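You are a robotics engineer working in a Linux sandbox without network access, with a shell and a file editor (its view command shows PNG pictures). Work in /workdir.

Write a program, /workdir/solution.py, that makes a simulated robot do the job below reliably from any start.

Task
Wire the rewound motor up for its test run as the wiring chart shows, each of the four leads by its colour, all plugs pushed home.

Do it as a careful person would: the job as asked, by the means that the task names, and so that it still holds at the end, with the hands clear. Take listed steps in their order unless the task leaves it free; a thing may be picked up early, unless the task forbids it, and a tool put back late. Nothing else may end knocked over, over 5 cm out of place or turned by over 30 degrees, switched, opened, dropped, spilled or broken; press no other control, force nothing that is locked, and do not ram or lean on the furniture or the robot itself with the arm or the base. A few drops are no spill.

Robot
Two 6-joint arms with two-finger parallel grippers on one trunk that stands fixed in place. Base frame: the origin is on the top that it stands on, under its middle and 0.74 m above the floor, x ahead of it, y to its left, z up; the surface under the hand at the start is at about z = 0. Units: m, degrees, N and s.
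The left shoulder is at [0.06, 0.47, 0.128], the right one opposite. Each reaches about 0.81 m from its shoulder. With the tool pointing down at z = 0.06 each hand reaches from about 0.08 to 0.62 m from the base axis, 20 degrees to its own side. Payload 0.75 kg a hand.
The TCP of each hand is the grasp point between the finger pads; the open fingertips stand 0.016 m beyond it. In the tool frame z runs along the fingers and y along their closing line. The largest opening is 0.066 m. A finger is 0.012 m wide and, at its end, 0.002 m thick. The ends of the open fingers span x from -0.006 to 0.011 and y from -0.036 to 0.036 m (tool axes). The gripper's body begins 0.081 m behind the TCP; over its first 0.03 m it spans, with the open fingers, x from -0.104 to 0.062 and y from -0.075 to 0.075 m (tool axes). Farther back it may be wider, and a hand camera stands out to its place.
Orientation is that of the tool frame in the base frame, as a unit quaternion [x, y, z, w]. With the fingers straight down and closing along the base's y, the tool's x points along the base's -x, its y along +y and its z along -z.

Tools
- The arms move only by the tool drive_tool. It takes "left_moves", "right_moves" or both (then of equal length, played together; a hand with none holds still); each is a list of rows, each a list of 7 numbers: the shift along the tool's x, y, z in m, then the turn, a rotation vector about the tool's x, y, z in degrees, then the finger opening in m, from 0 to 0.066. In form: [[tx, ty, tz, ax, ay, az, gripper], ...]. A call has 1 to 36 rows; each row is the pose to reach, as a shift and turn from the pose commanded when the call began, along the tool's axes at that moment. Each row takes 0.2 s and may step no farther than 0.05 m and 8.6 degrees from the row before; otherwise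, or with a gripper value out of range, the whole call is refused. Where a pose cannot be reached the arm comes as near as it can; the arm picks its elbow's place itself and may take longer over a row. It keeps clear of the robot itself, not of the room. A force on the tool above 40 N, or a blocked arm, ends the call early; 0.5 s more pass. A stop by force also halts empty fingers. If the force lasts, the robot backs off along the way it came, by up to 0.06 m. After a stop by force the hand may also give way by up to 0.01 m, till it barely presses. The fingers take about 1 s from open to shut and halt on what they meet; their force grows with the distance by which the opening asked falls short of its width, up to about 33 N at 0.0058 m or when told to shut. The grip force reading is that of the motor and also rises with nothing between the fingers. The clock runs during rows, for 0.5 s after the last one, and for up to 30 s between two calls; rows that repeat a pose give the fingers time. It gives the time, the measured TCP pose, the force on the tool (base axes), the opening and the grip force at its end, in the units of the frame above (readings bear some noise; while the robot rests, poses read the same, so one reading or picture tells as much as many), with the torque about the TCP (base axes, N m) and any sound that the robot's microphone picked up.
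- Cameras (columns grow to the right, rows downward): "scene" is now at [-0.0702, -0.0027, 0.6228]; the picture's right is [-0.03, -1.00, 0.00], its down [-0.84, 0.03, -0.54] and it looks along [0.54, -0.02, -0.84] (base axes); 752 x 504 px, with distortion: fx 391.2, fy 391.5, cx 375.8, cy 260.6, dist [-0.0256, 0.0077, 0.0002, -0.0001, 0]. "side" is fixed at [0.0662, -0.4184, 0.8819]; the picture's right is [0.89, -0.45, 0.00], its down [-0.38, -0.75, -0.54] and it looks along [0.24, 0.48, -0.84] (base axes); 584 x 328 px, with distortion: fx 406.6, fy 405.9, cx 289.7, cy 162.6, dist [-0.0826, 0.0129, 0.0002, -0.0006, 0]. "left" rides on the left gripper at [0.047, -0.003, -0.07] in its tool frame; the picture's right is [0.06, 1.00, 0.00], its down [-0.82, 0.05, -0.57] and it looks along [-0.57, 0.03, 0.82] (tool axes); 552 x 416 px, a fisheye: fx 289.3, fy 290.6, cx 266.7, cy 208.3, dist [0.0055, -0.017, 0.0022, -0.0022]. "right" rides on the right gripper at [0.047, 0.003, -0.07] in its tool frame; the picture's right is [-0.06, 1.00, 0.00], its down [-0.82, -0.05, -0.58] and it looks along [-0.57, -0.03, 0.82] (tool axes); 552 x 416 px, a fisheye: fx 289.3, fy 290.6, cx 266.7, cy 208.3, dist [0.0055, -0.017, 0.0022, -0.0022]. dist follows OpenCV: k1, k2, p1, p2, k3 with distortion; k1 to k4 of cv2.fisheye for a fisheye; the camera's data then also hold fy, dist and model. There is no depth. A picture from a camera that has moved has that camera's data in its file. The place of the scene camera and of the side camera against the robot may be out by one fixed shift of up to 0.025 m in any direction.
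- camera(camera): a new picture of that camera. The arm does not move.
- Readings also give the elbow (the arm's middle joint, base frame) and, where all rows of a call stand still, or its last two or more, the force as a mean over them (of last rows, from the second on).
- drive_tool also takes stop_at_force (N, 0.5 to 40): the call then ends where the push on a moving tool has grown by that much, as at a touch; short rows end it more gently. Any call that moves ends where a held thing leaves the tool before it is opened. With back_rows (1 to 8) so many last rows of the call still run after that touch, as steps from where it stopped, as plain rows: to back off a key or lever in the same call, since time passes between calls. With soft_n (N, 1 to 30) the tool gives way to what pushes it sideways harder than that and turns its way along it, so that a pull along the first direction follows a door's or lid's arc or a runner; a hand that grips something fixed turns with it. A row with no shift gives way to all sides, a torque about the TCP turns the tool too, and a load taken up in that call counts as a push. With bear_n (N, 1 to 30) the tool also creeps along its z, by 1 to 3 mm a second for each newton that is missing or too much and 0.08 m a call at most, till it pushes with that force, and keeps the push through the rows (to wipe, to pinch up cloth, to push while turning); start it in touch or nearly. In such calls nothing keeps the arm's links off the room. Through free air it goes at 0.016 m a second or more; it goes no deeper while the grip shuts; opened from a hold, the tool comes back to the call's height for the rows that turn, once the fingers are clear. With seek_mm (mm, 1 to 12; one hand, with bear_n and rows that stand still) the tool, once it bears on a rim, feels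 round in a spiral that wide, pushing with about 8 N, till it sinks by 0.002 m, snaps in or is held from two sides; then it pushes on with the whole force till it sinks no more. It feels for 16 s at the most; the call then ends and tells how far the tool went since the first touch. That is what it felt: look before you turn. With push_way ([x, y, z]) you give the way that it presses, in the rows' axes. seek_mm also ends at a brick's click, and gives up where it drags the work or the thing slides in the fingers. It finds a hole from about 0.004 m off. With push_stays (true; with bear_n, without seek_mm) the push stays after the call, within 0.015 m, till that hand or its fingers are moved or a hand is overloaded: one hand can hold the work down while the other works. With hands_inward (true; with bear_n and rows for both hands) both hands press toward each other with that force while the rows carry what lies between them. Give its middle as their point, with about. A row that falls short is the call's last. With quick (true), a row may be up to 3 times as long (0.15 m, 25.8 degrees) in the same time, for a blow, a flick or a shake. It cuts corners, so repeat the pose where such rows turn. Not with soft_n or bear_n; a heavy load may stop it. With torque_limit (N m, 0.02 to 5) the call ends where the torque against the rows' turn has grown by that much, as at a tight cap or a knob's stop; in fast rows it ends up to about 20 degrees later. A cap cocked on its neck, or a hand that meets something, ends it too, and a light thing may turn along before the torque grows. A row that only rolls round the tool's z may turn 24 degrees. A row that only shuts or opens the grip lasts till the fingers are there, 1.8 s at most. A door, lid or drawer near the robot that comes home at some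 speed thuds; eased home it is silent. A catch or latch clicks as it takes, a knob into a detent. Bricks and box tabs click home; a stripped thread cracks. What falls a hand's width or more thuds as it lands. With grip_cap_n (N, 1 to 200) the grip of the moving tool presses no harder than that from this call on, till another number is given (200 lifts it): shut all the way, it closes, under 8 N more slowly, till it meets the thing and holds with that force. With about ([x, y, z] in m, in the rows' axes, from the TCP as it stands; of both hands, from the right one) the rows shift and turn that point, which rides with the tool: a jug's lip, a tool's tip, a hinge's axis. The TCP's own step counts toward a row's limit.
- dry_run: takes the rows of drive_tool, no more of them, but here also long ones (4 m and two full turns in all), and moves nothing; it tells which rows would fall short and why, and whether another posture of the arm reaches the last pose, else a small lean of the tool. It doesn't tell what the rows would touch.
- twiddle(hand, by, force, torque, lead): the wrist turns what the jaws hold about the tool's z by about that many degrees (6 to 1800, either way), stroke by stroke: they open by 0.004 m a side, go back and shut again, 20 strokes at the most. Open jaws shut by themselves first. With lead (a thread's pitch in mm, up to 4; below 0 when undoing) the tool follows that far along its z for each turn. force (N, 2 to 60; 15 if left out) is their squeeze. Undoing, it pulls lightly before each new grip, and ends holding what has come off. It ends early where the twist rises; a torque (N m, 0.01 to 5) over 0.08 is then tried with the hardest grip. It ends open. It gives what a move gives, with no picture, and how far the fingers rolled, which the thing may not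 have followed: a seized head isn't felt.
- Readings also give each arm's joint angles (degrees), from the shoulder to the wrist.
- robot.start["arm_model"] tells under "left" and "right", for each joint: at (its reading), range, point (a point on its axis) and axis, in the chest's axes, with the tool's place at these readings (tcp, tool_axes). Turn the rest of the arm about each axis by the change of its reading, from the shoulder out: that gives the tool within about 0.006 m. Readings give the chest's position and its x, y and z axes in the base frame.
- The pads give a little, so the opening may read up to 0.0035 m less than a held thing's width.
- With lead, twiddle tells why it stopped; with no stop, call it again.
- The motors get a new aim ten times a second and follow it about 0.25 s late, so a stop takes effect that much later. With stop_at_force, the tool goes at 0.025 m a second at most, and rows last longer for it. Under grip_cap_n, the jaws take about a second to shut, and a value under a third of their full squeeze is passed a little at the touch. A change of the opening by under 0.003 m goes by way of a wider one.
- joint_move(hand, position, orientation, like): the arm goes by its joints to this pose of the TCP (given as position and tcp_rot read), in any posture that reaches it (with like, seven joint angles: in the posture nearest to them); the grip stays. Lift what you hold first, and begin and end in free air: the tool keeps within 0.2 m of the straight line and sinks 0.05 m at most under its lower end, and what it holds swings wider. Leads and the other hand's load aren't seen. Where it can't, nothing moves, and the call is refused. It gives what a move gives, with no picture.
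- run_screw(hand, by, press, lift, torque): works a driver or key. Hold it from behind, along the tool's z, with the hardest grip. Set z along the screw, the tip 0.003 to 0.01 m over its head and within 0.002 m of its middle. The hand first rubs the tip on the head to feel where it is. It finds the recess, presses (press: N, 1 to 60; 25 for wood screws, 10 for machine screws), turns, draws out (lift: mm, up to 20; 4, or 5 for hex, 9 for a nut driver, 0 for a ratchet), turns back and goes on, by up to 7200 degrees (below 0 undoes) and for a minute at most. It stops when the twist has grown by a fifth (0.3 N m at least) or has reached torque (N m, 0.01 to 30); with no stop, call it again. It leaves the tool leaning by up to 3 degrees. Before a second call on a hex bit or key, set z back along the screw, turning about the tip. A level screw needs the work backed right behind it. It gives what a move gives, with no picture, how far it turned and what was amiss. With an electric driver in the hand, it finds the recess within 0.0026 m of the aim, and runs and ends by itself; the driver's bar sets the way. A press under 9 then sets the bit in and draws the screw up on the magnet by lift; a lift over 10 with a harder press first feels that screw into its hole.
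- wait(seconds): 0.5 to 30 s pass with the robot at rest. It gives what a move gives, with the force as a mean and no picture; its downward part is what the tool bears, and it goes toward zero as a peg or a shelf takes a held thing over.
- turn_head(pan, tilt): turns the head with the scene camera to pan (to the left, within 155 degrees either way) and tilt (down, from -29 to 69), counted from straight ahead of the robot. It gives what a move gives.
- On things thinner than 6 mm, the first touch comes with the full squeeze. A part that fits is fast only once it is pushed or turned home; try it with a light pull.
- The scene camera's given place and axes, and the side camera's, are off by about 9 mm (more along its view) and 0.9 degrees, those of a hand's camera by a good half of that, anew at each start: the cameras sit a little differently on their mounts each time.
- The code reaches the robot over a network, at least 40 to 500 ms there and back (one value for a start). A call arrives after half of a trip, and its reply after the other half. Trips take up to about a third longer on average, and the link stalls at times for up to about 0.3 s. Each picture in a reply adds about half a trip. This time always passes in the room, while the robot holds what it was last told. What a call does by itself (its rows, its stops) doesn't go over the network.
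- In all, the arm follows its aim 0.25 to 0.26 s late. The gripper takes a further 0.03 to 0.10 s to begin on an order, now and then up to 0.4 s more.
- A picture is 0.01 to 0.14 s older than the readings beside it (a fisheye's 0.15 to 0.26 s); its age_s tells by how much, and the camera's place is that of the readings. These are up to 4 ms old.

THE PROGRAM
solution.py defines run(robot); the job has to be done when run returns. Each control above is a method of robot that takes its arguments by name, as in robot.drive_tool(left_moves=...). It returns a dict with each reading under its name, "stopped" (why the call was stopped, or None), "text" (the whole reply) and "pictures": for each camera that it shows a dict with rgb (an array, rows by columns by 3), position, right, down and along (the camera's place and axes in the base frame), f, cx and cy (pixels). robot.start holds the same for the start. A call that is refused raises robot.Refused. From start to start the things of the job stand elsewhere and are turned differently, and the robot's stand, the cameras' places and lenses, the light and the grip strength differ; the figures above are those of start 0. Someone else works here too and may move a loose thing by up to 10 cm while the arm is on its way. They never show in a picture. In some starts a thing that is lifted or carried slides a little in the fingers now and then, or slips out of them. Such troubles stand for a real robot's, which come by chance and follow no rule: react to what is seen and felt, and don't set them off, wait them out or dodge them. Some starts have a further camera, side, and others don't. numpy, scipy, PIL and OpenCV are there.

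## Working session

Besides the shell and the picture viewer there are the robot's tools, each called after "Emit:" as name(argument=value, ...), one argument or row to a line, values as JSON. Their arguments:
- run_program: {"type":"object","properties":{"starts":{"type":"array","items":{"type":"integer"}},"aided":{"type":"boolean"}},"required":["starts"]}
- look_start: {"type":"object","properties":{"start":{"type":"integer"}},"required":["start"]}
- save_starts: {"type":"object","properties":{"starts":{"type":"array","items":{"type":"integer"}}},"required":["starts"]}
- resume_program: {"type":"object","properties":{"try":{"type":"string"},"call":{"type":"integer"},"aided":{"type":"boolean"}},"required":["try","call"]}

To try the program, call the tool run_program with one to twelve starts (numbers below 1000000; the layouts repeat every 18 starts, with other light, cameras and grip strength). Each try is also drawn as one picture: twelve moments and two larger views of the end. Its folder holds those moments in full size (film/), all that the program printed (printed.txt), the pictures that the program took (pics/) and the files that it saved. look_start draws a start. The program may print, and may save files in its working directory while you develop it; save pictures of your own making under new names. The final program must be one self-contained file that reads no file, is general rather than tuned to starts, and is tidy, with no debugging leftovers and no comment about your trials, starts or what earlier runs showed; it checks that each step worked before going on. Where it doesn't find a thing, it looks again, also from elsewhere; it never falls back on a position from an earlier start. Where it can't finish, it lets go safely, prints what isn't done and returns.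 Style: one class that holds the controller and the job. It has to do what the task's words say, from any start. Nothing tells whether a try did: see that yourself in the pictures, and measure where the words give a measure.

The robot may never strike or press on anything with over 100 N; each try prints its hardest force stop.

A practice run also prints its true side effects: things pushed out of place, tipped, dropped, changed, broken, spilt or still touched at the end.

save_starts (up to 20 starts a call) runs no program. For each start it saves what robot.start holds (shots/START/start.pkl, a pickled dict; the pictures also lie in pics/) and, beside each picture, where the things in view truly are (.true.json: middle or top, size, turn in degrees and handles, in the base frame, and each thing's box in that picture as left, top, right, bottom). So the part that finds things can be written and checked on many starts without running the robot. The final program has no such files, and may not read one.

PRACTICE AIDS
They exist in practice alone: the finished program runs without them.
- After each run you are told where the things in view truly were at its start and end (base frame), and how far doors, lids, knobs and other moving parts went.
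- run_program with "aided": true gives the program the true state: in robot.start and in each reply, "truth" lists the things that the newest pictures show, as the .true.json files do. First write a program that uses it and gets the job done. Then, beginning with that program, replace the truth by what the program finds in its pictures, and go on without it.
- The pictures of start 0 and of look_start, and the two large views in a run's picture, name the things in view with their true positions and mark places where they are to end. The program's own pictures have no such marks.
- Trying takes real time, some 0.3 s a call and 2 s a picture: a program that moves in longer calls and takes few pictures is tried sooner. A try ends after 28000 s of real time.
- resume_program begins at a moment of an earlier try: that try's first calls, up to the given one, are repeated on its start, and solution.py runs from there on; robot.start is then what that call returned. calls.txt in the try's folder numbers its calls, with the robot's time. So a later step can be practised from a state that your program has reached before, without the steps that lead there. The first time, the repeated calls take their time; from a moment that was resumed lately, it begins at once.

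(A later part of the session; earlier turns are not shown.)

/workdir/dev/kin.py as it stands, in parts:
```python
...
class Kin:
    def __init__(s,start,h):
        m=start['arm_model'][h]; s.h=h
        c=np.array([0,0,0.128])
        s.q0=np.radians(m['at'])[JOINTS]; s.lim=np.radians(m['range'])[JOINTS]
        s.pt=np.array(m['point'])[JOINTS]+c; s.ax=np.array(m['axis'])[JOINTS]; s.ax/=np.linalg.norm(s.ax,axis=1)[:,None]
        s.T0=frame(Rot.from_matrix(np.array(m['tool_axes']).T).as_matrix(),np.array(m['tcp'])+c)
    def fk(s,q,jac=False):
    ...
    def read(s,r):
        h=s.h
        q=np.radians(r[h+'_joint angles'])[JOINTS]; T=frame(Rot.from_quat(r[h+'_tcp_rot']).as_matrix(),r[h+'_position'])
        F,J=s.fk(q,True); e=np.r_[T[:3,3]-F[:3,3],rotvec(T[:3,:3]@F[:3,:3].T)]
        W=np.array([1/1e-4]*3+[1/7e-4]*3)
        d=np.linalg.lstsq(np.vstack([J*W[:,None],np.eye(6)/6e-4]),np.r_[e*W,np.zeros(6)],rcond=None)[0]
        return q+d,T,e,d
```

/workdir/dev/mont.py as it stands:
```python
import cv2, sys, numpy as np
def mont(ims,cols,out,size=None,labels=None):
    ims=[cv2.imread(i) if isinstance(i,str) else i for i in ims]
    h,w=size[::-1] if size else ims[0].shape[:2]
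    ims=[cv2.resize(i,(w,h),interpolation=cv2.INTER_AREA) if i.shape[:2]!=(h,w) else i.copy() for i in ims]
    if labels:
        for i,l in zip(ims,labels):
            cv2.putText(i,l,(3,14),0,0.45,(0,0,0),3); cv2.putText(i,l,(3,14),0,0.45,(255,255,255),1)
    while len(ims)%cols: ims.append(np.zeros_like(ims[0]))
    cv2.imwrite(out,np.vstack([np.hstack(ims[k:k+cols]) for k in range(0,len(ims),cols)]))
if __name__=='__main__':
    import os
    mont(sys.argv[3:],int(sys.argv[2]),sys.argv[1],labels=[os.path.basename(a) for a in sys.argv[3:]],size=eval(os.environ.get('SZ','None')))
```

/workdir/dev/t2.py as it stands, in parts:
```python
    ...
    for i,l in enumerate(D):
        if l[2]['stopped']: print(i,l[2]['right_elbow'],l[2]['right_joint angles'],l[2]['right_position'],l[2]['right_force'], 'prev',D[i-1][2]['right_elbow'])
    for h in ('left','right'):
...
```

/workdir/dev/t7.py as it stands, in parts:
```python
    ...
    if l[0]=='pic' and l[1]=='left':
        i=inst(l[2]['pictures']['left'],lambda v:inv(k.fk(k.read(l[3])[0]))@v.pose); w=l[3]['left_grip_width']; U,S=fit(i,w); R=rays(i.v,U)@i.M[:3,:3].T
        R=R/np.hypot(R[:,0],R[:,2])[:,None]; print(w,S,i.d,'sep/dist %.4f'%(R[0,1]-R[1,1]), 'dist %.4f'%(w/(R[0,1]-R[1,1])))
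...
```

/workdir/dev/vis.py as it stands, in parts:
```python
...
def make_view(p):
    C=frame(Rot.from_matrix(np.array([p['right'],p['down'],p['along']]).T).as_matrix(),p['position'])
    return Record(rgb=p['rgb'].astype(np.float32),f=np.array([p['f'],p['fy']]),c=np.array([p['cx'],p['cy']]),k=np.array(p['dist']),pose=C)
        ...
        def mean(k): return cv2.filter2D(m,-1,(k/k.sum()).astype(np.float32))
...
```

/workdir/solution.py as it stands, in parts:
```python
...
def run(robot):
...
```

View /workdir/v/a.png

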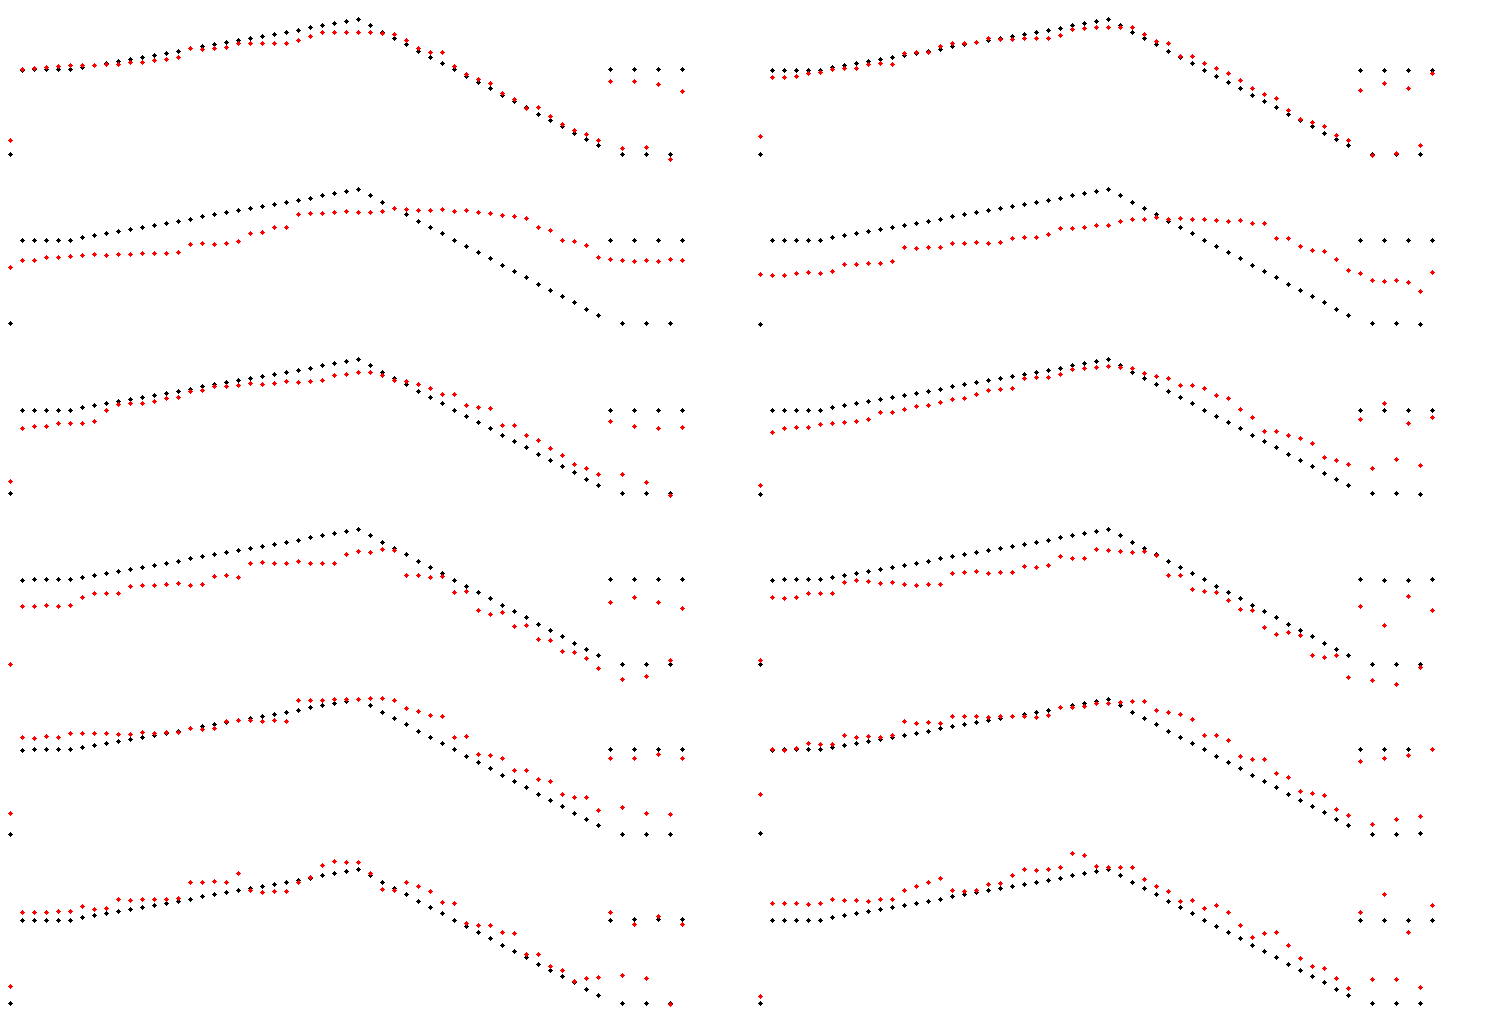

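```bash
cd /workdir; mkdir -p src; cat > src/a_head.py <<'E'
"""Wires the rewound motor up for its test run.

Each lead joins the two sockets of its own colour, as the wiring chart shows. A plug is picked
off the bench with the hand leaning over its cable, stood upright by leaning the hand the other
way, steered to its socket by the hand's camera and pushed home. The arms are read inexactly,
so every picture of the boxes also refines a model of where the hands truly are.
"""
from types import SimpleNamespace as Record

import cv2
import numpy as np
from scipy.optimize import least_squares
from scipy.spatial.transform import Rotation

# The chart: each lead's colour, with the box and the name of its two sockets.
CHART = {
    "red": {"supply": "LIVE", "motor": "RUN"},
    "black": {"supply": "NEUTRAL", "motor": "COMMON"},
    "yellow": {"capacitor": "CAP A", "motor": "AUX"},
    "blue": {"capacitor": "CAP B", "motor": "START"},
}
# The boxes, measured from the middle of their row of sockets: x to the back, y along the row.
BOXES = {
    "supply": Record(sockets={"black": -0.021, "red": 0.021}, back=0.106, half=0.043),
    "motor": Record(sockets={"blue": -0.054, "yellow": -0.018, "red": 0.018, "black": 0.054},
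                    back=0.029, half=0.073),
    "capacitor": Record(sockets={"blue": -0.021, "yellow": 0.021}, back=0.075, half=0.043),
}
BOX_FRONT = -0.034
BOX_TOP = 0.040
RING = 0.0108           # outer radius of the white ring round a socket
BARREL = 0.006          # radius of a plug's barrel
HALF_BARREL = 0.014     # half of its length; a plug's place is the middle of its barrel
PIN = 0.014             # length of the pin
FINGER_END = 0.016      # the fingertips' z in the tool frame ...
FINGER_EDGES = (-0.0024, 0.008)     # ... and the x of their two corners
OPEN = 0.066
TEXEL = 0.0005          # pixel size of the flattened pictures of a box's top
UP = np.array([0.0, 0.0, 1.0])
JOINTS = [0, 1, 3, 4, 5, 6]         # the joints that move, among the seven that are read

# Spread of an arm's unknown errors: joint zeros, sag, seven links' seats, and a rest that
# changes with the posture.
REST = np.r_[[0.001] * 3, np.radians([0.2] * 3)]
ARM_ERRORS = np.r_[np.radians([1.5, 1, 1, 2, 2, 2]), np.radians([0.01, 1, 1, 4, 4, 4]),
                   np.tile(np.r_[[0.0015] * 3, np.radians([0.2] * 3)], 6),
                   [0.002] * 3, np.radians([0.5] * 3), REST]


# ---------------------------------------------------------------------------------- geometry

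def unit(v):
    return v / (np.linalg.norm(v, axis=-1, keepdims=True) + 1e-12)


def skew(v):
    return np.array([[0, -v[2], v[1]], [v[2], 0, -v[0]], [-v[1], v[0], 0]])


def turn(vector):
    """Rotation matrix of a rotation vector."""
    angle = np.sqrt(np.dot(vector, vector)) + 1e-15
    k = skew(vector) / angle
    return np.eye(3) + np.sin(angle) * k + (1 - np.cos(angle)) * k @ k


def turn_vector(rotation):
    return Rotation.from_matrix(rotation).as_rotvec()


def frame(rotation, place):
    pose = np.eye(4)
    pose[:3, :3], pose[:3, 3] = rotation, place
    return pose


def inverse(pose):
    return frame(pose[:3, :3].T, -pose[:3, :3].T @ pose[:3, 3])


def carry(pose, points):
    """Points of a frame, expressed in the frame that holds its pose."""
    return np.asarray(points) @ pose[:3, :3].T + pose[:3, 3]


def shifted(pose, shift):
    return frame(pose[:3, :3], pose[:3, 3] + shift)


def nudged(pose, twist):
    """The pose shifted by twist[:3] and turned about its own origin by twist[3:]."""
    return frame(turn(twist[3:]) @ pose[:3, :3], pose[:3, 3] + twist[:3])


def twist_to(goal, pose):
    return np.r_[goal[:3, 3] - pose[:3, 3], turn_vector(goal[:3, :3] @ pose[:3, :3].T)]


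def heading(degrees):
    return turn(UP * np.radians(degrees))[:, 0]


def bearing(direction):
    return np.degrees(np.arctan2(direction[1], direction[0]))


def attitude(yaw, lean):
    """Tool axes with the fingers swung from straight down by lean toward the heading yaw."""
    return turn(UP * np.radians(yaw)) @ turn([0, -np.radians(lean), 0]) @ np.diag([-1.0, 1, -1])


def grid(xs, ys, z):
    x, y = np.meshgrid(xs, ys, indexing="ij")
    return np.stack([x, y, np.full_like(x, z)], -1)


# -------------------------------------------------------------------------------- kinematics

def make_arm(start, name, index):
    model = start["arm_model"][name]
    chest = np.array(start["chest position"])
    axes = Rotation.from_matrix(np.array(model["tool_axes"]).T).as_matrix()
    home = frame(axes, model["tcp"] + chest)
    size = len(ARM_ERRORS)
    return Record(
        name=name, side=1 if name == "left" else -1, errors=slice(index * size, (index + 1) * size),
        zero=np.radians(model["at"])[JOINTS], limits=np.radians(model["range"])[JOINTS],
        points=np.array(model["point"])[JOINTS] + chest, axes=unit(np.array(model["axis"])[JOINTS]),
        home=home, ordered=home, grip=OPEN, q=None, seen_at=None,
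        mount=inverse(home) @ make_view(start["pictures"][name]).pose,
        droop=np.zeros(6), slack=np.radians([0.17, 0.9, 0.42, 0.15, 0.28, 0.1]))


def chain(arm, q):
    """The tool's pose as read at joint angles q, its Jacobian, and the seven links' frames."""
    moved = np.eye(4)
    links = []
    jacobian = np.zeros((6, 6))
    for j, (point, axis) in enumerate(zip(arm.points, arm.axes)):
        links.append(frame(moved[:3, :3], carry(moved, point)))
        jacobian[3:, j] = moved[:3, :3] @ axis
        rotation = turn(axis * (q[j] - arm.zero[j]))
        moved = moved @ frame(rotation, point - rotation @ point)
    pose = moved @ arm.home
    for j, link in enumerate(links):
        jacobian[:3, j] = skew(jacobian[3:, j]) @ (pose[:3, 3] - link[:3, 3])
    return pose, jacobian, links + [pose]


def read_joints(arm, reply):
    """Joint angles, refined by the pose reading, which is rounded more finely."""
    q = np.radians(reply[arm.name + "_joint angles"])[JOINTS]
    read = frame(Rotation.from_quat(reply[arm.name + "_tcp_rot"]).as_matrix(),
                 reply[arm.name + "_position"])
    pose, jacobian, _ = chain(arm, q)
    weight = np.repeat([6.0, 0.9], 3)
    rows = jacobian * weight[:, None]
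    return q + np.linalg.solve(rows.T @ rows + np.eye(6), rows.T @ (weight * twist_to(read, pose)))


def true_tool(arm, q, errors):
    """The tool's true pose and how it changes with each error; the first six are the joints."""
    pose, jacobian, links = chain(arm, q + errors[:6])
    load = jacobian[2] + (skew(0.1 * pose[:3, 2]) @ jacobian[3:])[2]
    effect = np.zeros((6, len(errors)))
    effect[:, :6], effect[:, 6:12], effect[:, -6:] = jacobian, jacobian * load, np.eye(6)
    for column, link in zip(range(12, 54, 6), links):
        effect[:3, column:column + 3] = effect[3:, column + 3:column + 6] = link[:3, :3]
        effect[:3, column + 3:column + 6] = skew(link[:3, 3] - pose[:3, 3]) @ link[:3, :3]
    return nudged(pose, effect[:, 6:] @ errors[6:]), effect


# ---------------------------------------------------------------------------------- pictures

def make_view(picture):
    axes = np.array([picture["right"], picture["down"], picture["along"]]).T
    return Record(rgb=np.asarray(picture["rgb"], np.float32), dist=np.array(picture["dist"]),
                  focal=np.array([picture["f"], picture["fy"]]),
                  centre=np.array([picture["cx"], picture["cy"]]),
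                  pose=frame(Rotation.from_matrix(axes).as_matrix(), picture["position"]))


def fisheye_gain(view, angle):
    return np.polyval([*view.dist[::-1], 1], np.minimum(angle, 1.4) ** 2)


def project(view, points, pose=None):
    local = carry(inverse(view.pose if pose is None else pose), points)
    radius = np.hypot(local[..., 0], local[..., 1]) + 1e-12
    angle = np.arctan2(radius, local[..., 2])
    scale = angle * fisheye_gain(view, angle) / radius
    return local[..., :2] * scale[..., None] * view.focal + view.centre


def pixel_rates(view, points):
    """How the pixels of points change as the points shift, in pixels a metre."""
    pixels = project(view, points)
    return np.stack([project(view, points + d) - pixels for d in np.eye(3) * 1e-5], -1) / 1e-5


def in_picture(view, pixels, margin=3):
    size = np.array(view.rgb.shape[1::-1])
    inside = np.all((pixels > margin) & (pixels < size - 1 - margin), -1)
    return inside & (np.linalg.norm((pixels - view.centre) / view.focal, axis=-1) < 1.0)


def sample(image, pixels):
    pixels = pixels.astype(np.float32)
    return cv2.remap(image, pixels[..., 0], pixels[..., 1], cv2.INTER_LINEAR,
                     borderMode=cv2.BORDER_REPLICATE)


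def slopes(image, blur=0.7):
    """Brightness gradients along the rows and along the columns."""
    smooth = cv2.GaussianBlur(image, (0, 0), blur)
    return cv2.Sobel(smooth, -1, 0, 1) / 8, cv2.Sobel(smooth, -1, 1, 0) / 8


def peaks(score, least, apart):
    """Indices of the local maxima of a score map, best first."""
    tops = np.argwhere((score > least) & (score == cv2.dilate(score, np.ones((apart, apart)))))
    return sorted(map(tuple, tops), key=lambda at: -score[at])


def vertex(before, at, after):
    """Offset of a peak from the middle of three samples."""
    return np.clip((before - after) / (2 * (before - 2 * at + after) - 1e-9), -1, 1)


def summit(score):
    """Place of a score map's maximum, to a part of a cell and from the map's middle; its value."""
    inner = score[1:-1, 1:-1]
    i, j = np.add(np.unravel_index(inner.argmax(), inner.shape), 1)
    place = [i + vertex(*score[i - 1:i + 2, j]), j + vertex(*score[i, j - 1:j + 2])]
    return place - (np.array(score.shape) - 1) / 2, score[i, j]


# ----------------------------------------------------------------------- the hand's own fingers

def finger_outline(side, opening):
    """Points along a fingertip's outline in the tool frame, and the outline's direction there."""
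    far, near = (np.array([x, opening / 2 + 0.0003, FINGER_END]) for x in FINGER_EDGES)
    lines = [(far, [-0.004, 0, -0.022]), (far, near - far), (near, [0.004, 0.01, -0.022])]
    along = np.linspace(0.08, 0.92, 16)[:, None]
    points = np.vstack([origin + along * way for origin, way in lines])
    ways = np.repeat([way for _, way in lines], len(along), 0)
    return points * [1, side, 1], ways * [1, side, 1]


def fit_mount(views, nominal):
    """The camera's pose in the tool frame, from where the open fingertips show in its pictures."""
    edges = 0
    for view in views:
        down, right = slopes(view.rgb)
        doubled = np.dstack([(right ** 2 - down ** 2).mean(-1), (2 * right * down).mean(-1)])
        size = np.sqrt(np.linalg.norm(doubled, axis=-1))
        edges += doubled / ((size + 1e-3) * (cv2.dilate(size, np.ones((5, 5))) + 3))[..., None]
    view = views[0]
    tips = np.array([finger_outline(side, OPEN)[0][24] for side in (1, -1)])
    spread = np.r_[[0.004] * 3, np.radians([0.4] * 3)]
    error = np.zeros(6)
    for reach in (45, 3, 2):
        mount = nudged(nominal, error * spread)
        found = project(view, tips, mount)
        steps = np.arange(-reach, reach + 1.0)
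        shifts = grid(steps, steps, 0)[..., :2].reshape(-1, 1, 2)
        for tip, side in zip(found, (1, -1)):
            points, ways = finger_outline(side, OPEN)
            pixels = project(view, points, mount)
            x, y = unit(project(view, points + 0.01 * ways, mount) - pixels).T
            agree = sample(edges, pixels + shifts) * np.c_[y * y - x * x, -2 * x * y]
            tip += summit(agree.sum((1, 2)).reshape(len(steps), -1))[0]
        error = least_squares(lambda e: np.r_[
            (project(view, tips, nudged(nominal, e * spread)) - found).ravel() / 0.2, e], error).x
    return nudged(nominal, error * spread)


def finger_mask(view, mount, opening):
    """1 where the hand's own fingers hide the picture."""
    mask = np.zeros(view.rgb.shape[:2], np.uint8)
    sections = [(-0.003, 0.009, 0.001, FINGER_END), (-0.010, 0.016, 0.020, -0.020),
                (-0.011, 0.018, 0.058, -0.026), (-0.018, 0.022, 0.060, -0.075)]
    for side in (1, -1):
        corners = np.array([[[x, side * (opening / 2 + y), z] for x in (x0, x1) for y in (0, thick)]
                            for x0, x1, thick, z in sections])
        for pair in zip(corners, corners[1:]):
            ends = np.vstack(pair)
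            pixels = project(view, (ends[:, None] + ends[None]).reshape(-1, 3) / 2, mount)
            cv2.fillConvexPoly(mask, cv2.convexHull(pixels.round().astype(np.int32)), 1)
    return cv2.dilate(mask, np.ones((3, 3))).astype(np.float32)


def visible(view, pixels):
    """Which pixels lie in the picture and beside the fingers."""
    hidden = sample(view.fingers, pixels.reshape(-1, *pixels.shape[-2:]))
    return in_picture(view, pixels) & (hidden.reshape(pixels.shape[:-1]) < 0.5)


# ------------------------------------------------------------------------- boxes and sockets

def find_rings(view):
    """The white-edged sockets in a picture: place, pixel and colour of each."""
    plane = grid(np.arange(0.08, 0.55, 0.001), np.arange(-0.42, 0.42, 0.001), BOX_TOP)
    grey = view.rgb.mean(-1)
    along_x, along_y = slopes(sample(grey, project(view, plane)))
    size = np.hypot(along_x, along_y) + 2
    i, j = np.mgrid[-18:19, -18:19] * 0.001
    distance = np.hypot(i, j) + 1e-9
    radii = RING * 1.07 ** np.arange(-3, 4)
    scores = []
    for radius in radii:
        band = np.exp(-0.5 * ((distance - radius - 0.0004) / 0.0006) ** 2)
        band /= -band.sum() * distance
        scores.append(cv2.filter2D(along_x / size, -1, band * i)
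                      + cv2.filter2D(along_y / size, -1, band * j))
    scores = np.array(scores)
    best = scores.max(0)
    spokes = np.array([[heading(a) for a in range(0, 360, 10)]])
    rings = []
    for i, j in peaks(best[2:-2, 2:-2], 0.6, 15):
        place = plane[i + 2, j + 2] + np.r_[summit(best[i:i + 5, j:j + 5])[0] * 0.001, 0]
        radius = radii[scores[:, i + 2, j + 2].argmax()]
        disc = np.median(sample(view.rgb, project(view, place + spokes * 0.58 * radius))[0], 0)
        r, g, b = disc / (disc.sum() + 20)
        votes = {"red": r - g - 0.05, "yellow": min(r, g) - b - 0.01, "blue": b - r - 0.07,
                 "black": 0.03}
        place, share = centre_ring(view, place, radius)
        if share > 0.8:
            rings.append(Record(place=place, pixel=project(view, place),
                                colour=max(votes, key=votes.get)))
    return rings


def centre_ring(view, place, radius):
    """The exact middle of a ring near place, and the share of its rim that shows."""
    angles = np.arange(48) * np.pi / 24
    spokes = np.c_[np.cos(angles), np.sin(angles), 0 * angles]
    offsets = np.arange(-0.0024, 0.0025, 0.0002)
    pixels = project(view, place + spokes[:, None] * (radius + offsets)[:, None])
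    profile = cv2.GaussianBlur(sample(view.rgb, pixels).mean(-1), (9, 1), 2,
                               borderType=cv2.BORDER_REPLICATE)
    fall = -np.gradient(profile, axis=1)
    fall = np.maximum(fall - 0.6 * fall.max(1, keepdims=True), 1e-9)
    rim = fall @ offsets / fall.sum(1)
    shapes = np.c_[spokes[:, :2], np.ones(48), np.cos(2 * angles), np.sin(2 * angles)]
    fit, misfit = robust_solve(shapes, rim / 0.0002, np.full(5, 100.0), np.zeros(5))
    return place + np.r_[fit[:2] * 0.0002, 0], np.mean(abs(misfit) < 2)


def robust_solve(rows, values, spread, expected):
    """Linear fit that discounts outliers; values have unit noise, the unknowns a normal prior."""
    weight = np.ones(len(values))
    for tolerance in (8, 4, 2, 1.5, 1.5, 1.5):
        heavy = rows.T * weight
        fit = np.linalg.solve(heavy @ rows + np.diag(spread ** -2),
                              heavy @ values + expected / spread ** 2)
        misfit = values - rows @ fit
        weight = 1 / (1 + (misfit / tolerance) ** 2)
    return fit, misfit


def group_rings(rings, box):
    """The rings that are this box's sockets, in its order, or None."""
    colours, offsets = list(box.sockets), np.array(list(box.sockets.values()))
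    span = offsets[-1] - offsets[0]
    for first in (r for r in rings if r.colour == colours[0]):
        for last in (r for r in rings if r.colour == colours[-1]):
            row = (last.place - first.place) / span
            if not (0.75 < np.linalg.norm(row) < 1.3 and row[1] > 0.5):
                continue
            middle = (first.place + last.place) / 2
            near = [r for r in rings if np.linalg.norm(r.place - middle) < span / 2 + 0.055]
            near.sort(key=lambda r: r.place @ row)
            if [r.colour for r in near] == colours:
                return near
    return None


def lid_grid(box, margin=0):
    """Points on the lettered part of a box's top, in the box's frame, with a margin in texels."""
    half = round(box.half / TEXEL) - 4 + margin
    back = round(min(box.back - 0.002, 0.036) / TEXEL) + margin
    return grid(np.arange(-60 - margin, back + 1) * TEXEL, np.arange(-half, half + 1) * TEXEL, 0)


def match_lid(view, box, pose, lid, reach):
    """Finds patches of a box's lettering in a picture: their places on the box and pixels."""
    margin = round(reach / TEXEL)
    local = lid_grid(box, margin)
    pixels = project(view, carry(pose, local))
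    shown, flat = visible(view, pixels), sample(view.rgb, pixels)
    places, found = [], []
    for y in box.sockets.values():
        rates = (pixel_rates(view, carry(pose, [0, y, 0])) @ pose[:3, :2]) * TEXEL
        cells = grid(np.arange(-8.0, 9), np.arange(-8.0, 9), 0)[..., :2]
        blur = np.exp(-0.5 * ((cells @ rates.T / 0.8) ** 2).sum(-1))
        soft = cv2.filter2D(lid, -1, blur / blur.sum())
        for x, aside, deep, wide in ((0, 0, 24, 24), (0, -0.009, 24, 12), (0, 0.009, 24, 12),
                                     (-0.018, -0.008, 16, 16), (-0.018, 0.008, 16, 16)):
            i, j = np.round(([x, y + aside] - local[margin, margin, :2]) / TEXEL).astype(int)
            patch = soft[i - deep:i + deep + 1, j - wide:j + wide + 1]
            area = np.s_[i - deep:i + deep + 2 * margin + 1, j - wide:j + wide + 2 * margin + 1]
            if shown[area][margin:-margin, margin:-margin].mean() < 0.85:
                continue
            shift, score = summit(cv2.matchTemplate(flat[area], patch, cv2.TM_CCOEFF_NORMED))
            if score > 0.72 and abs(shift).max() < margin - 0.8:
                places.append([x, y + aside, 0])
                found.append(project(view, carry(pose, places[-1] + np.r_[shift * TEXEL, 0])))
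    return places, found


E
cat > src/c_locate.py <<'E'
class Wiring:
    """The controller of both arms and the job."""

    def __init__(self, robot):
        self.robot = robot
        self.arms = [make_arm(robot.start, name, i) for i, name in enumerate(("left", "right"))]
        self.take(robot.start)
        # One filter holds both arms' errors and each box's x, y and yaw.
        spread = np.r_[ARM_ERRORS, ARM_ERRORS, np.tile([0.1, 0.1, 0.5], len(BOXES))]
        self.state, self.covariance = np.zeros(len(spread)), np.diag(spread ** 2)
        self.slots = {}
        self.lids = {}
        self.plugged = set()

    # ------------------------------------------------------------------- where things truly are

    def take(self, reply):
        self.reply = reply
        for arm in self.arms:
            arm.q = read_joints(arm, reply)

    def opening(self, arm):
        return self.reply[arm.name + "_grip_width"]

    def tool(self, arm, q=None):
        return true_tool(arm, arm.q if q is None else q, self.state[arm.errors])[0]

    def box_pose(self, name):
        x, y, yaw = self.state[self.slots[name]]
        return frame(turn(UP * yaw), [x, y, BOX_TOP])

    def socket(self, name, colour):
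        return carry(self.box_pose(name), [0, BOXES[name].sockets[colour], 0])

    def snap(self, arm):
        view = make_view(self.robot.camera(camera=arm.name)["pictures"][arm.name])
        view.q, view.opening = arm.q, self.opening(arm)
        return view

    def adopt(self, arm, view):
        """Gives a picture its expected pose; the arm's rest error fades with the way it came."""
        if arm.seen_at is not None:
            keep = np.exp(-0.02 - np.linalg.norm(view.q - arm.seen_at) / 0.6)
            rest = np.arange(arm.errors.stop - 6, arm.errors.stop)
            self.state[rest] *= keep
            self.covariance[rest] *= keep
            self.covariance[:, rest] *= keep
            self.covariance[rest, rest] += (1 - keep ** 2) * REST ** 2
        arm.seen_at = view.q
        view.pose = self.tool(arm, view.q) @ arm.mount
        view.fingers = finger_mask(view, arm.mount, view.opening)
        view.marks = []

    def correct(self, arm, view, marks, prior, noise=0.35):
        """Updates the filter from its prior by marks: (box, place on the box, pixel)."""
        state, covariance = prior
        weight = np.ones(len(marks))
        for tolerance in (8, 3, 1.5, 1, 1):
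            tool, effect = true_tool(arm, view.q, self.state[arm.errors])
            view.pose = tool @ arm.mount
            poses = {name: self.box_pose(name) for name in self.slots}
            points = np.array([carry(poses[name], place) for name, place, _ in marks])
            misfit = np.array([pixel for _, _, pixel in marks]) - project(view, points)
            rows = np.zeros((len(marks), 2, len(state)))
            for row, rate, point, mark in zip(rows, pixel_rates(view, points), points, marks):
                row[:, arm.errors] = rate @ (skew(point - tool[:3, 3]) @ effect[3:] - effect[:3])
                swing = skew(UP) @ (point - poses[mark[0]][:3, 3])
                row[:, self.slots[mark[0]]] = np.c_[rate[:, :2], rate @ swing]
            rows = rows.reshape(-1, len(state))
            scatter = rows @ covariance @ rows.T + np.diag(np.repeat(noise ** 2 / weight, 2))
            gain = np.linalg.solve(scatter, rows @ covariance).T
            new = state + gain @ (misfit.ravel() + rows @ (self.state - state))
            left = np.linalg.norm(misfit - (rows @ (new - self.state)).reshape(-1, 2), axis=1)
            weight = 1 / (1 + (left / tolerance) ** 2) ** 2
            self.state = new
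        self.covariance = covariance - gain @ scatter @ gain.T
        view.pose = self.tool(arm, view.q) @ arm.mount
        view.marks = [mark for mark, miss in zip(marks, left) if miss < 1.2]

    def locate_by_rings(self, arm, view):
        """Finds whole boxes in a picture, wherever they stand, and corrects the filter."""
        self.adopt(arm, view)
        rings = find_rings(view)
        marks = []
        for index, (name, box) in enumerate(BOXES.items()):
            group = group_rings(rings, box)
            if group is None:
                continue
            middle = np.mean([ring.place for ring in group], 0)
            if name not in self.slots:
                first = 2 * len(ARM_ERRORS) + 3 * index
                self.slots[name] = slice(first, first + 3)
                yaw = np.radians(bearing(group[-1].place - group[0].place) - 90)
                self.state[self.slots[name]] = [*middle[:2], yaw]
            if np.linalg.norm(middle - self.box_pose(name)[:3, 3]) < 0.08:
                marks += [(name, [0, y, 0], r.pixel) for y, r in zip(box.sockets.values(), group)]
        if marks:
            self.correct(arm, view, marks, (self.state, self.covariance))

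    def locate(self, arm, view):
        """Corrects the filter by the lettering of the boxes that a picture shows."""
        self.adopt(arm, view)
        prior = self.state, self.covariance
        for reach in (0.014, 0.004, 0.0025):
            marks = []
            for name, lid in self.lids.items():
                pose = self.box_pose(name)
                sight = view.pose[:3, 3] - pose[:3, 3]
                if sight[2] / (sight @ sight) > 1.3:
                    found = match_lid(view, BOXES[name], pose, lid, reach)
                    marks += [(name, *pair) for pair in zip(*found)]
            if len(marks) < 3:
                break
            self.correct(arm, view, marks, prior)
        if len(view.marks) < 4:
            self.state, self.covariance = prior
            view.pose, view.marks = self.tool(arm, view.q) @ arm.mount, []

    def look(self, arm):
        view = self.snap(arm)
        self.locate(arm, view)
        return view

    def learn_lid(self, name, view):
        """Keeps a flattened picture of a box's top if this view shows all of it."""
        pixels = project(view, carry(self.box_pose(name), lid_grid(BOXES[name])))
        rings = sum(mark[0] == name for mark in view.marks)
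        if rings == len(BOXES[name].sockets) and visible(view, pixels)[4:90].mean() > 0.99:
            self.lids[name] = sample(view.rgb, pixels)

E
cat > dev/t9.py <<'E'
import pickle,sys,time; sys.path.insert(0,'dev')
exec(open('src/a_head.py').read()+open('src/c_locate.py').read())
from mont import mont
np.set_printoptions(precision=1,suppress=True,linewidth=200)
for n in (5,12,16):
    log=pickle.load(open(f'runs/004_start{n}/log.pkl','rb')); st=log[0][1]; _,obs,S=pickle.load(open(f'v/ba{n}.pkl','rb'))
    w=Wiring(Record(start=st)); V=[]
    for l in log:
        if l[0]=='pic':
            w.take(l[3]); a=w.arms[l[1]=='right']; v=make_view(l[2]['pictures'][l[1]]); v.q=a.q; v.opening=0.066; v.arm=a; V.append(v)
    t=time.time()
    for a in w.arms:
        m=fit_mount([make_view(st['pictures'][a.name])]+[v for v in V[:4] if v.arm is a],a.mount); d=twist_to(m,a.mount); print('mount',d[:3]*1e3,np.degrees(d[3:])); a.mount=m
    ims=[]
    for i in [2,3,0,1,12,13,22]+list(range(4,12))+list(range(14,22))+list(range(23,30)):
        v=V[i]; pre=w.tool(v.arm,v.q); t=time.time()
        if len(w.lids)<3 and i in (2,3,0,1,12,13,22):
            w.locate_by_rings(v.arm,v)
            if i>11: w.learn_lid({12:'supply',13:'capacitor',22:'motor'}[i],v)
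        else: w.locate(v.arm,v)
        d=twist_to(w.tool(v.arm,v.q),pre); e=twist_to(v.pose,obs[i].C)
        res=[np.linalg.norm(project(v,carry(w.box_pose(m[0]),m[1]))-m[2]) for m in v.marks]
        if n==12 or i>13: print(n,i,len(w.lids),len(v.marks),'%.2f'%np.mean(res or [0]),'step',d[:3]*1e3,np.degrees(d[3:]),'vsBA',e[:3]*1e3,np.degrees(e[3:]),'%.2fs'%(time.time()-t))
        im=v.rgb[...,::-1].astype(np.uint8).copy(); cv2.drawContours(im,cv2.findContours(v.fingers.astype(np.uint8),0,1)[0],-1,(0,255,255))
        for m in v.marks: cv2.circle(im,tuple(int(round(x)) for x in m[2]),2,(0,255,0),-1)
        ims.append(im)
    if n==12: mont(ims[18:27],3,'v/a.png',size=(442,333))
    if n==12: break
E
python3 dev/t9.py
```

```text
mount [ 1.3 -3.1 -4.2] [-0.1 -0.   0.3]
mount [-4.2  2.3  4.2] [-0.2 -0.   0.3]
5 22 3 8 0.05 step [-1.6 -1.8  0.9] [-0.2  0.2 -0.2] vsBA [ 0.4 -0.7 -0.7] [ 0.2  0.7 -0.3] 0.23s
5 14 3 40 0.05 step [0.1 0.8 0.4] [0.1 0.1 0.2] vsBA [-3.9 -1.9 -0.4] [-0.2  0.4 -0.5] 0.29s
5 15 3 39 0.06 step [ 0.2 -0.4  0.3] [-0.   0.  -0.1] vsBA [-3.8 -2.2 -0.1] [-0.2  0.5 -0.5] 0.29s
5 16 3 26 0.06 step [ 0.8 -2.3  0.3] [-0.1 -0.1  0.1] vsBA [-3.2 -2.1  0.4] [-0.1  0.1 -0.3] 0.24s
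5 17 3 18 0.05 step [-0.8  0.5 -0.6] [ 0.2  0.1 -0.1] vsBA [-2.2 -1.2  0.9] [ 0.1  0.4 -0.6] 0.18s
5 18 3 20 0.08 step [ 0.4  0.6 -0. ] [0.1 0.  0.2] vsBA [-2.8 -1.9  1. ] [ 0.3  0.5 -0.4] 0.16s
5 19 3 0 0.00 step [ 0.1 -0.  -0. ] [-0. -0. -0.] vsBA [-2.1 -1.7  0.6] [ 0.1  0.8 -0.3] 0.00s
5 20 3 10 0.10 step [-0.8 -1.6 -0.1] [-0.1 -0.  -0.1] vsBA [-3.2 -2.1  0.6] [ 0.   0.2 -0.3] 0.07s
5 21 3 39 0.06 step [-0.2 -0.7 -0.3] [-0.  -0.1  0. ] vsBA [-0.5 -2.  -1.2] [ 0.3  0.9 -0.5] 0.29s
5 23 3 21 0.05 step [-0.5  0.3  0.3] [ 0.1 -0.  -0.1] vsBA [-1.4 -2.2  0.2] [0.3 1.1 0.1] 0.22s
5 24 3 29 0.07 step [ 0.5  0.3 -0.3] [-0.3 -0.3  0.1] vsBA [-0.8 -3.7  0.7] [0.6 0.6 0.4] 0.22s
5 25 3 30 0.07 step [-0.  -0.6 -0.3] [ 0.1 -0.1 -0.2] vsBA [-2.  -4.1  1.1] [0.4 0.7 0.6] 0.23s
5 26 3 10 0.08 step [0.5 1.  0.3] [ 0.  -0.   0.1] vsBA [-0.7 -3.   2. ] [0.6 0.4 0.7] 0.07s
5 27 3 7 0.08 step [-0.1 -0.5 -0. ] [-0. -0.  0.] vsBA [-1.3 -3.3  0.5] [0.1 0.9 0.7] 0.06s
5 28 3 30 0.05 step [0.  0.5 0.1] [0.1 0.  0. ] vsBA [-2.1 -1.8  0.8] [ 0.1  0.6 -0.5] 0.23s
5 29 3 30 0.05 step [ 0.   0.  -0.1] [ 0.  0. -0.] vsBA [-2.1 -1.7  0.8] [ 0.1  0.6 -0.5] 0.23s
mount [-1.1  0.7 -0.5] [-0.1 -0.   0.1]
mount [-0.   2.5 -1.4] [-0.3 -0.   0.6]
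12 2 0 8 0.03 step [ 0.8 -4.2 -4. ] [-1.   0.1 -0.1] vsBA [ 0.3  8.7 -0.9] [ 0.3  1.3 -2.7] 0.22s
12 3 0 8 0.05 step [-4.1  4.3  1.5] [1.3 0.7 0.1] vsBA [-3.9  9.6 -0.9] [-1.1 -1.  -1.1] 0.22s
12 0 0 6 0.08 step [ 0.4 -3.4 -0.4] [ 0.4 -0.9  0.9] vsBA [ 1.1  4.3 -2.9] [ 0.1 -1.1  0.4] 0.22s
12 1 0 4 0.07 step [-1.2 -0.3  0.5] [ 0.7  1.6 -0.6] vsBA [ 1.6  1.9 -0.3] [-1.2 -0.1 -0.2] 0.22s
12 12 1 6 0.05 step [-1.2 -2.  -0.1] [-0.1 -0.6 -0.2] vsBA [-0.1  1.4 -1.5] [ 0.  -1.3  0.1] 0.22s
12 13 2 6 0.04 step [ 0.6 -0.8 -0.3] [ 0.   0.4 -0.1] vsBA [ 3.1  0.4 -0.5] [-1.2  0.4 -0.4] 0.22s
12 22 3 8 0.04 step [-0.8 -1.3  0.5] [-0.1  0.2 -0.1] vsBA [ 3.1  0.  -0.1] [-1.2  0.6 -0.7] 0.22s
12 4 3 23 0.05 step [ 0.8 -1.4  0.8] [-0.1 -0.2 -0.3] vsBA [ 0.1  0.9 -3.1] [-0.1 -1.1 -0. ] 0.22s
12 5 3 10 0.08 step [ 0.5 -0.7 -0.5] [ 0.1 -0.1 -0.1] vsBA [ 3.2 -0.2  0.6] [-0.8  0.2 -1.3] 0.15s
12 6 3 14 0.07 step [-0.6  1.8 -0. ] [-0.  -0.   0.1] vsBA [-1.9  1.5 -4.3] [-0.3 -1.3  0.1] 0.17s
12 7 3 10 0.06 step [-0.2 -0.2 -0.3] [-0.  0. -0.] vsBA [ 2.2 -0.4  0.2] [-0.8  0.  -1.2] 0.15s
12 8 3 0 0.00 step [-0.1 -0.5 -0.1] [-0.  0. -0.] vsBA [-2.9  0.2 -4.4] [-1.3 -3.3 -0.1] 0.01s
12 9 3 0 0.00 step [-0.1  0.   0.1] [0. 0. 0.] vsBA [-1.1  0.2  0. ] [-1.  -0.9 -1.1] 0.01s
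12 10 3 15 0.05 step [ 0.1  0.2 -0.1] [ 0.1 -0.1 -0.1] vsBA [-2.  -2.4 -0.9] [ 0.2 -1.8 -0.3] 0.17s
12 11 3 14 0.07 step [-0.7  0.3  0.1] [0.1 0.1 0. ] vsBA [ 0.5 -1.8 -0.9] [-1.1  1.1 -0.4] 0.16s
12 14 3 40 0.04 step [-0.1  0.1 -0.6] [0.1 0.1 0. ] vsBA [-1.8 -1.  -1.2] [ 0.2 -0.9 -0.6] 0.30s
12 15 3 36 0.05 step [ 0.9 -0.2 -0.3] [-0.   0.   0.1] vsBA [-0.5 -1.6 -1.3] [ 0.2 -0.7 -0.4] 0.28s
12 16 3 25 0.06 step [ 0.1 -1.2  0.5] [-0.1 -0.  -0.1] vsBA [-0.2 -1.5 -2. ] [-0.3 -1.3  0.2] 0.23s
12 17 3 18 0.06 step [-0.3 -0.6 -0.1] [-0.1  0.  -0.3] vsBA [ 2.4 -2.1 -0.7] [ 0.4 -0.4  0. ] 0.18s
12 18 3 20 0.10 step [1.  1.1 0. ] [ 0.1 -0.2  0.2] vsBA [ 3.7 -3.   0.1] [ 0.3 -0.4  0.4] 0.16s
12 19 3 0 0.00 step [-0.1 -0.1 -0.1] [-0.  0.  0.] vsBA [ 2.8 -3.9 -0.2] [0.1 0.2 0.6] 0.00s
12 20 3 10 0.07 step [-0.1 -0.6  0.1] [ 0.1 -0.  -0.1] vsBA [ 0.1 -2.9 -1.6] [-0.4 -1.   0.5] 0.07s
12 21 3 40 0.06 step [ 0.3 -0.9 -0.1] [-0.1  0.  -0. ] vsBA [ 3.2 -2.1 -0.2] [-1.2  0.7 -0.9] 0.29s
12 23 3 21 0.08 step [-1.1 -0.4  0.1] [ 0.2  0.  -0. ] vsBA [ 1.7 -1.6  1. ] [-0.8  0.2 -1.4] 0.22s
12 24 3 27 0.11 step [0.7 0.7 0. ] [-0.2 -0.2  0. ] vsBA [ 3.  -1.5  1.5] [-0.3  0.7 -1.5] 0.21s
12 25 3 30 0.10 step [-0.1 -0.9 -0.4] [ 0.  -0.2 -0.1] vsBA [ 2.  -2.1  1.3] [ 0.1  0.6 -1.6] 0.23s
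12 26 3 10 0.09 step [ 0.3  1.2 -0.1] [ 0.  -0.1  0.1] vsBA [ 2.2 -1.3  0.9] [ 0.3  0.5 -1.5] 0.07s
12 27 3 7 0.11 step [-0.6 -0.5 -0.3] [ 0.1 -0.  -0.1] vsBA [ 0.4 -1.5  0.4] [-0.1  0.4 -1.5] 0.06s
12 28 3 30 0.07 step [0.1 0.2 0.2] [-0. -0.  0.] vsBA [ 2.7 -2.8 -0.3] [ 0.3 -0.1  0.3] 0.22s
12 29 3 30 0.06 step [-0.3 -0.3 -0.1] [-0.  0. -0.] vsBA [ 2.4 -3.  -0.4] [ 0.2 -0.1  0.3] 0.22s
```

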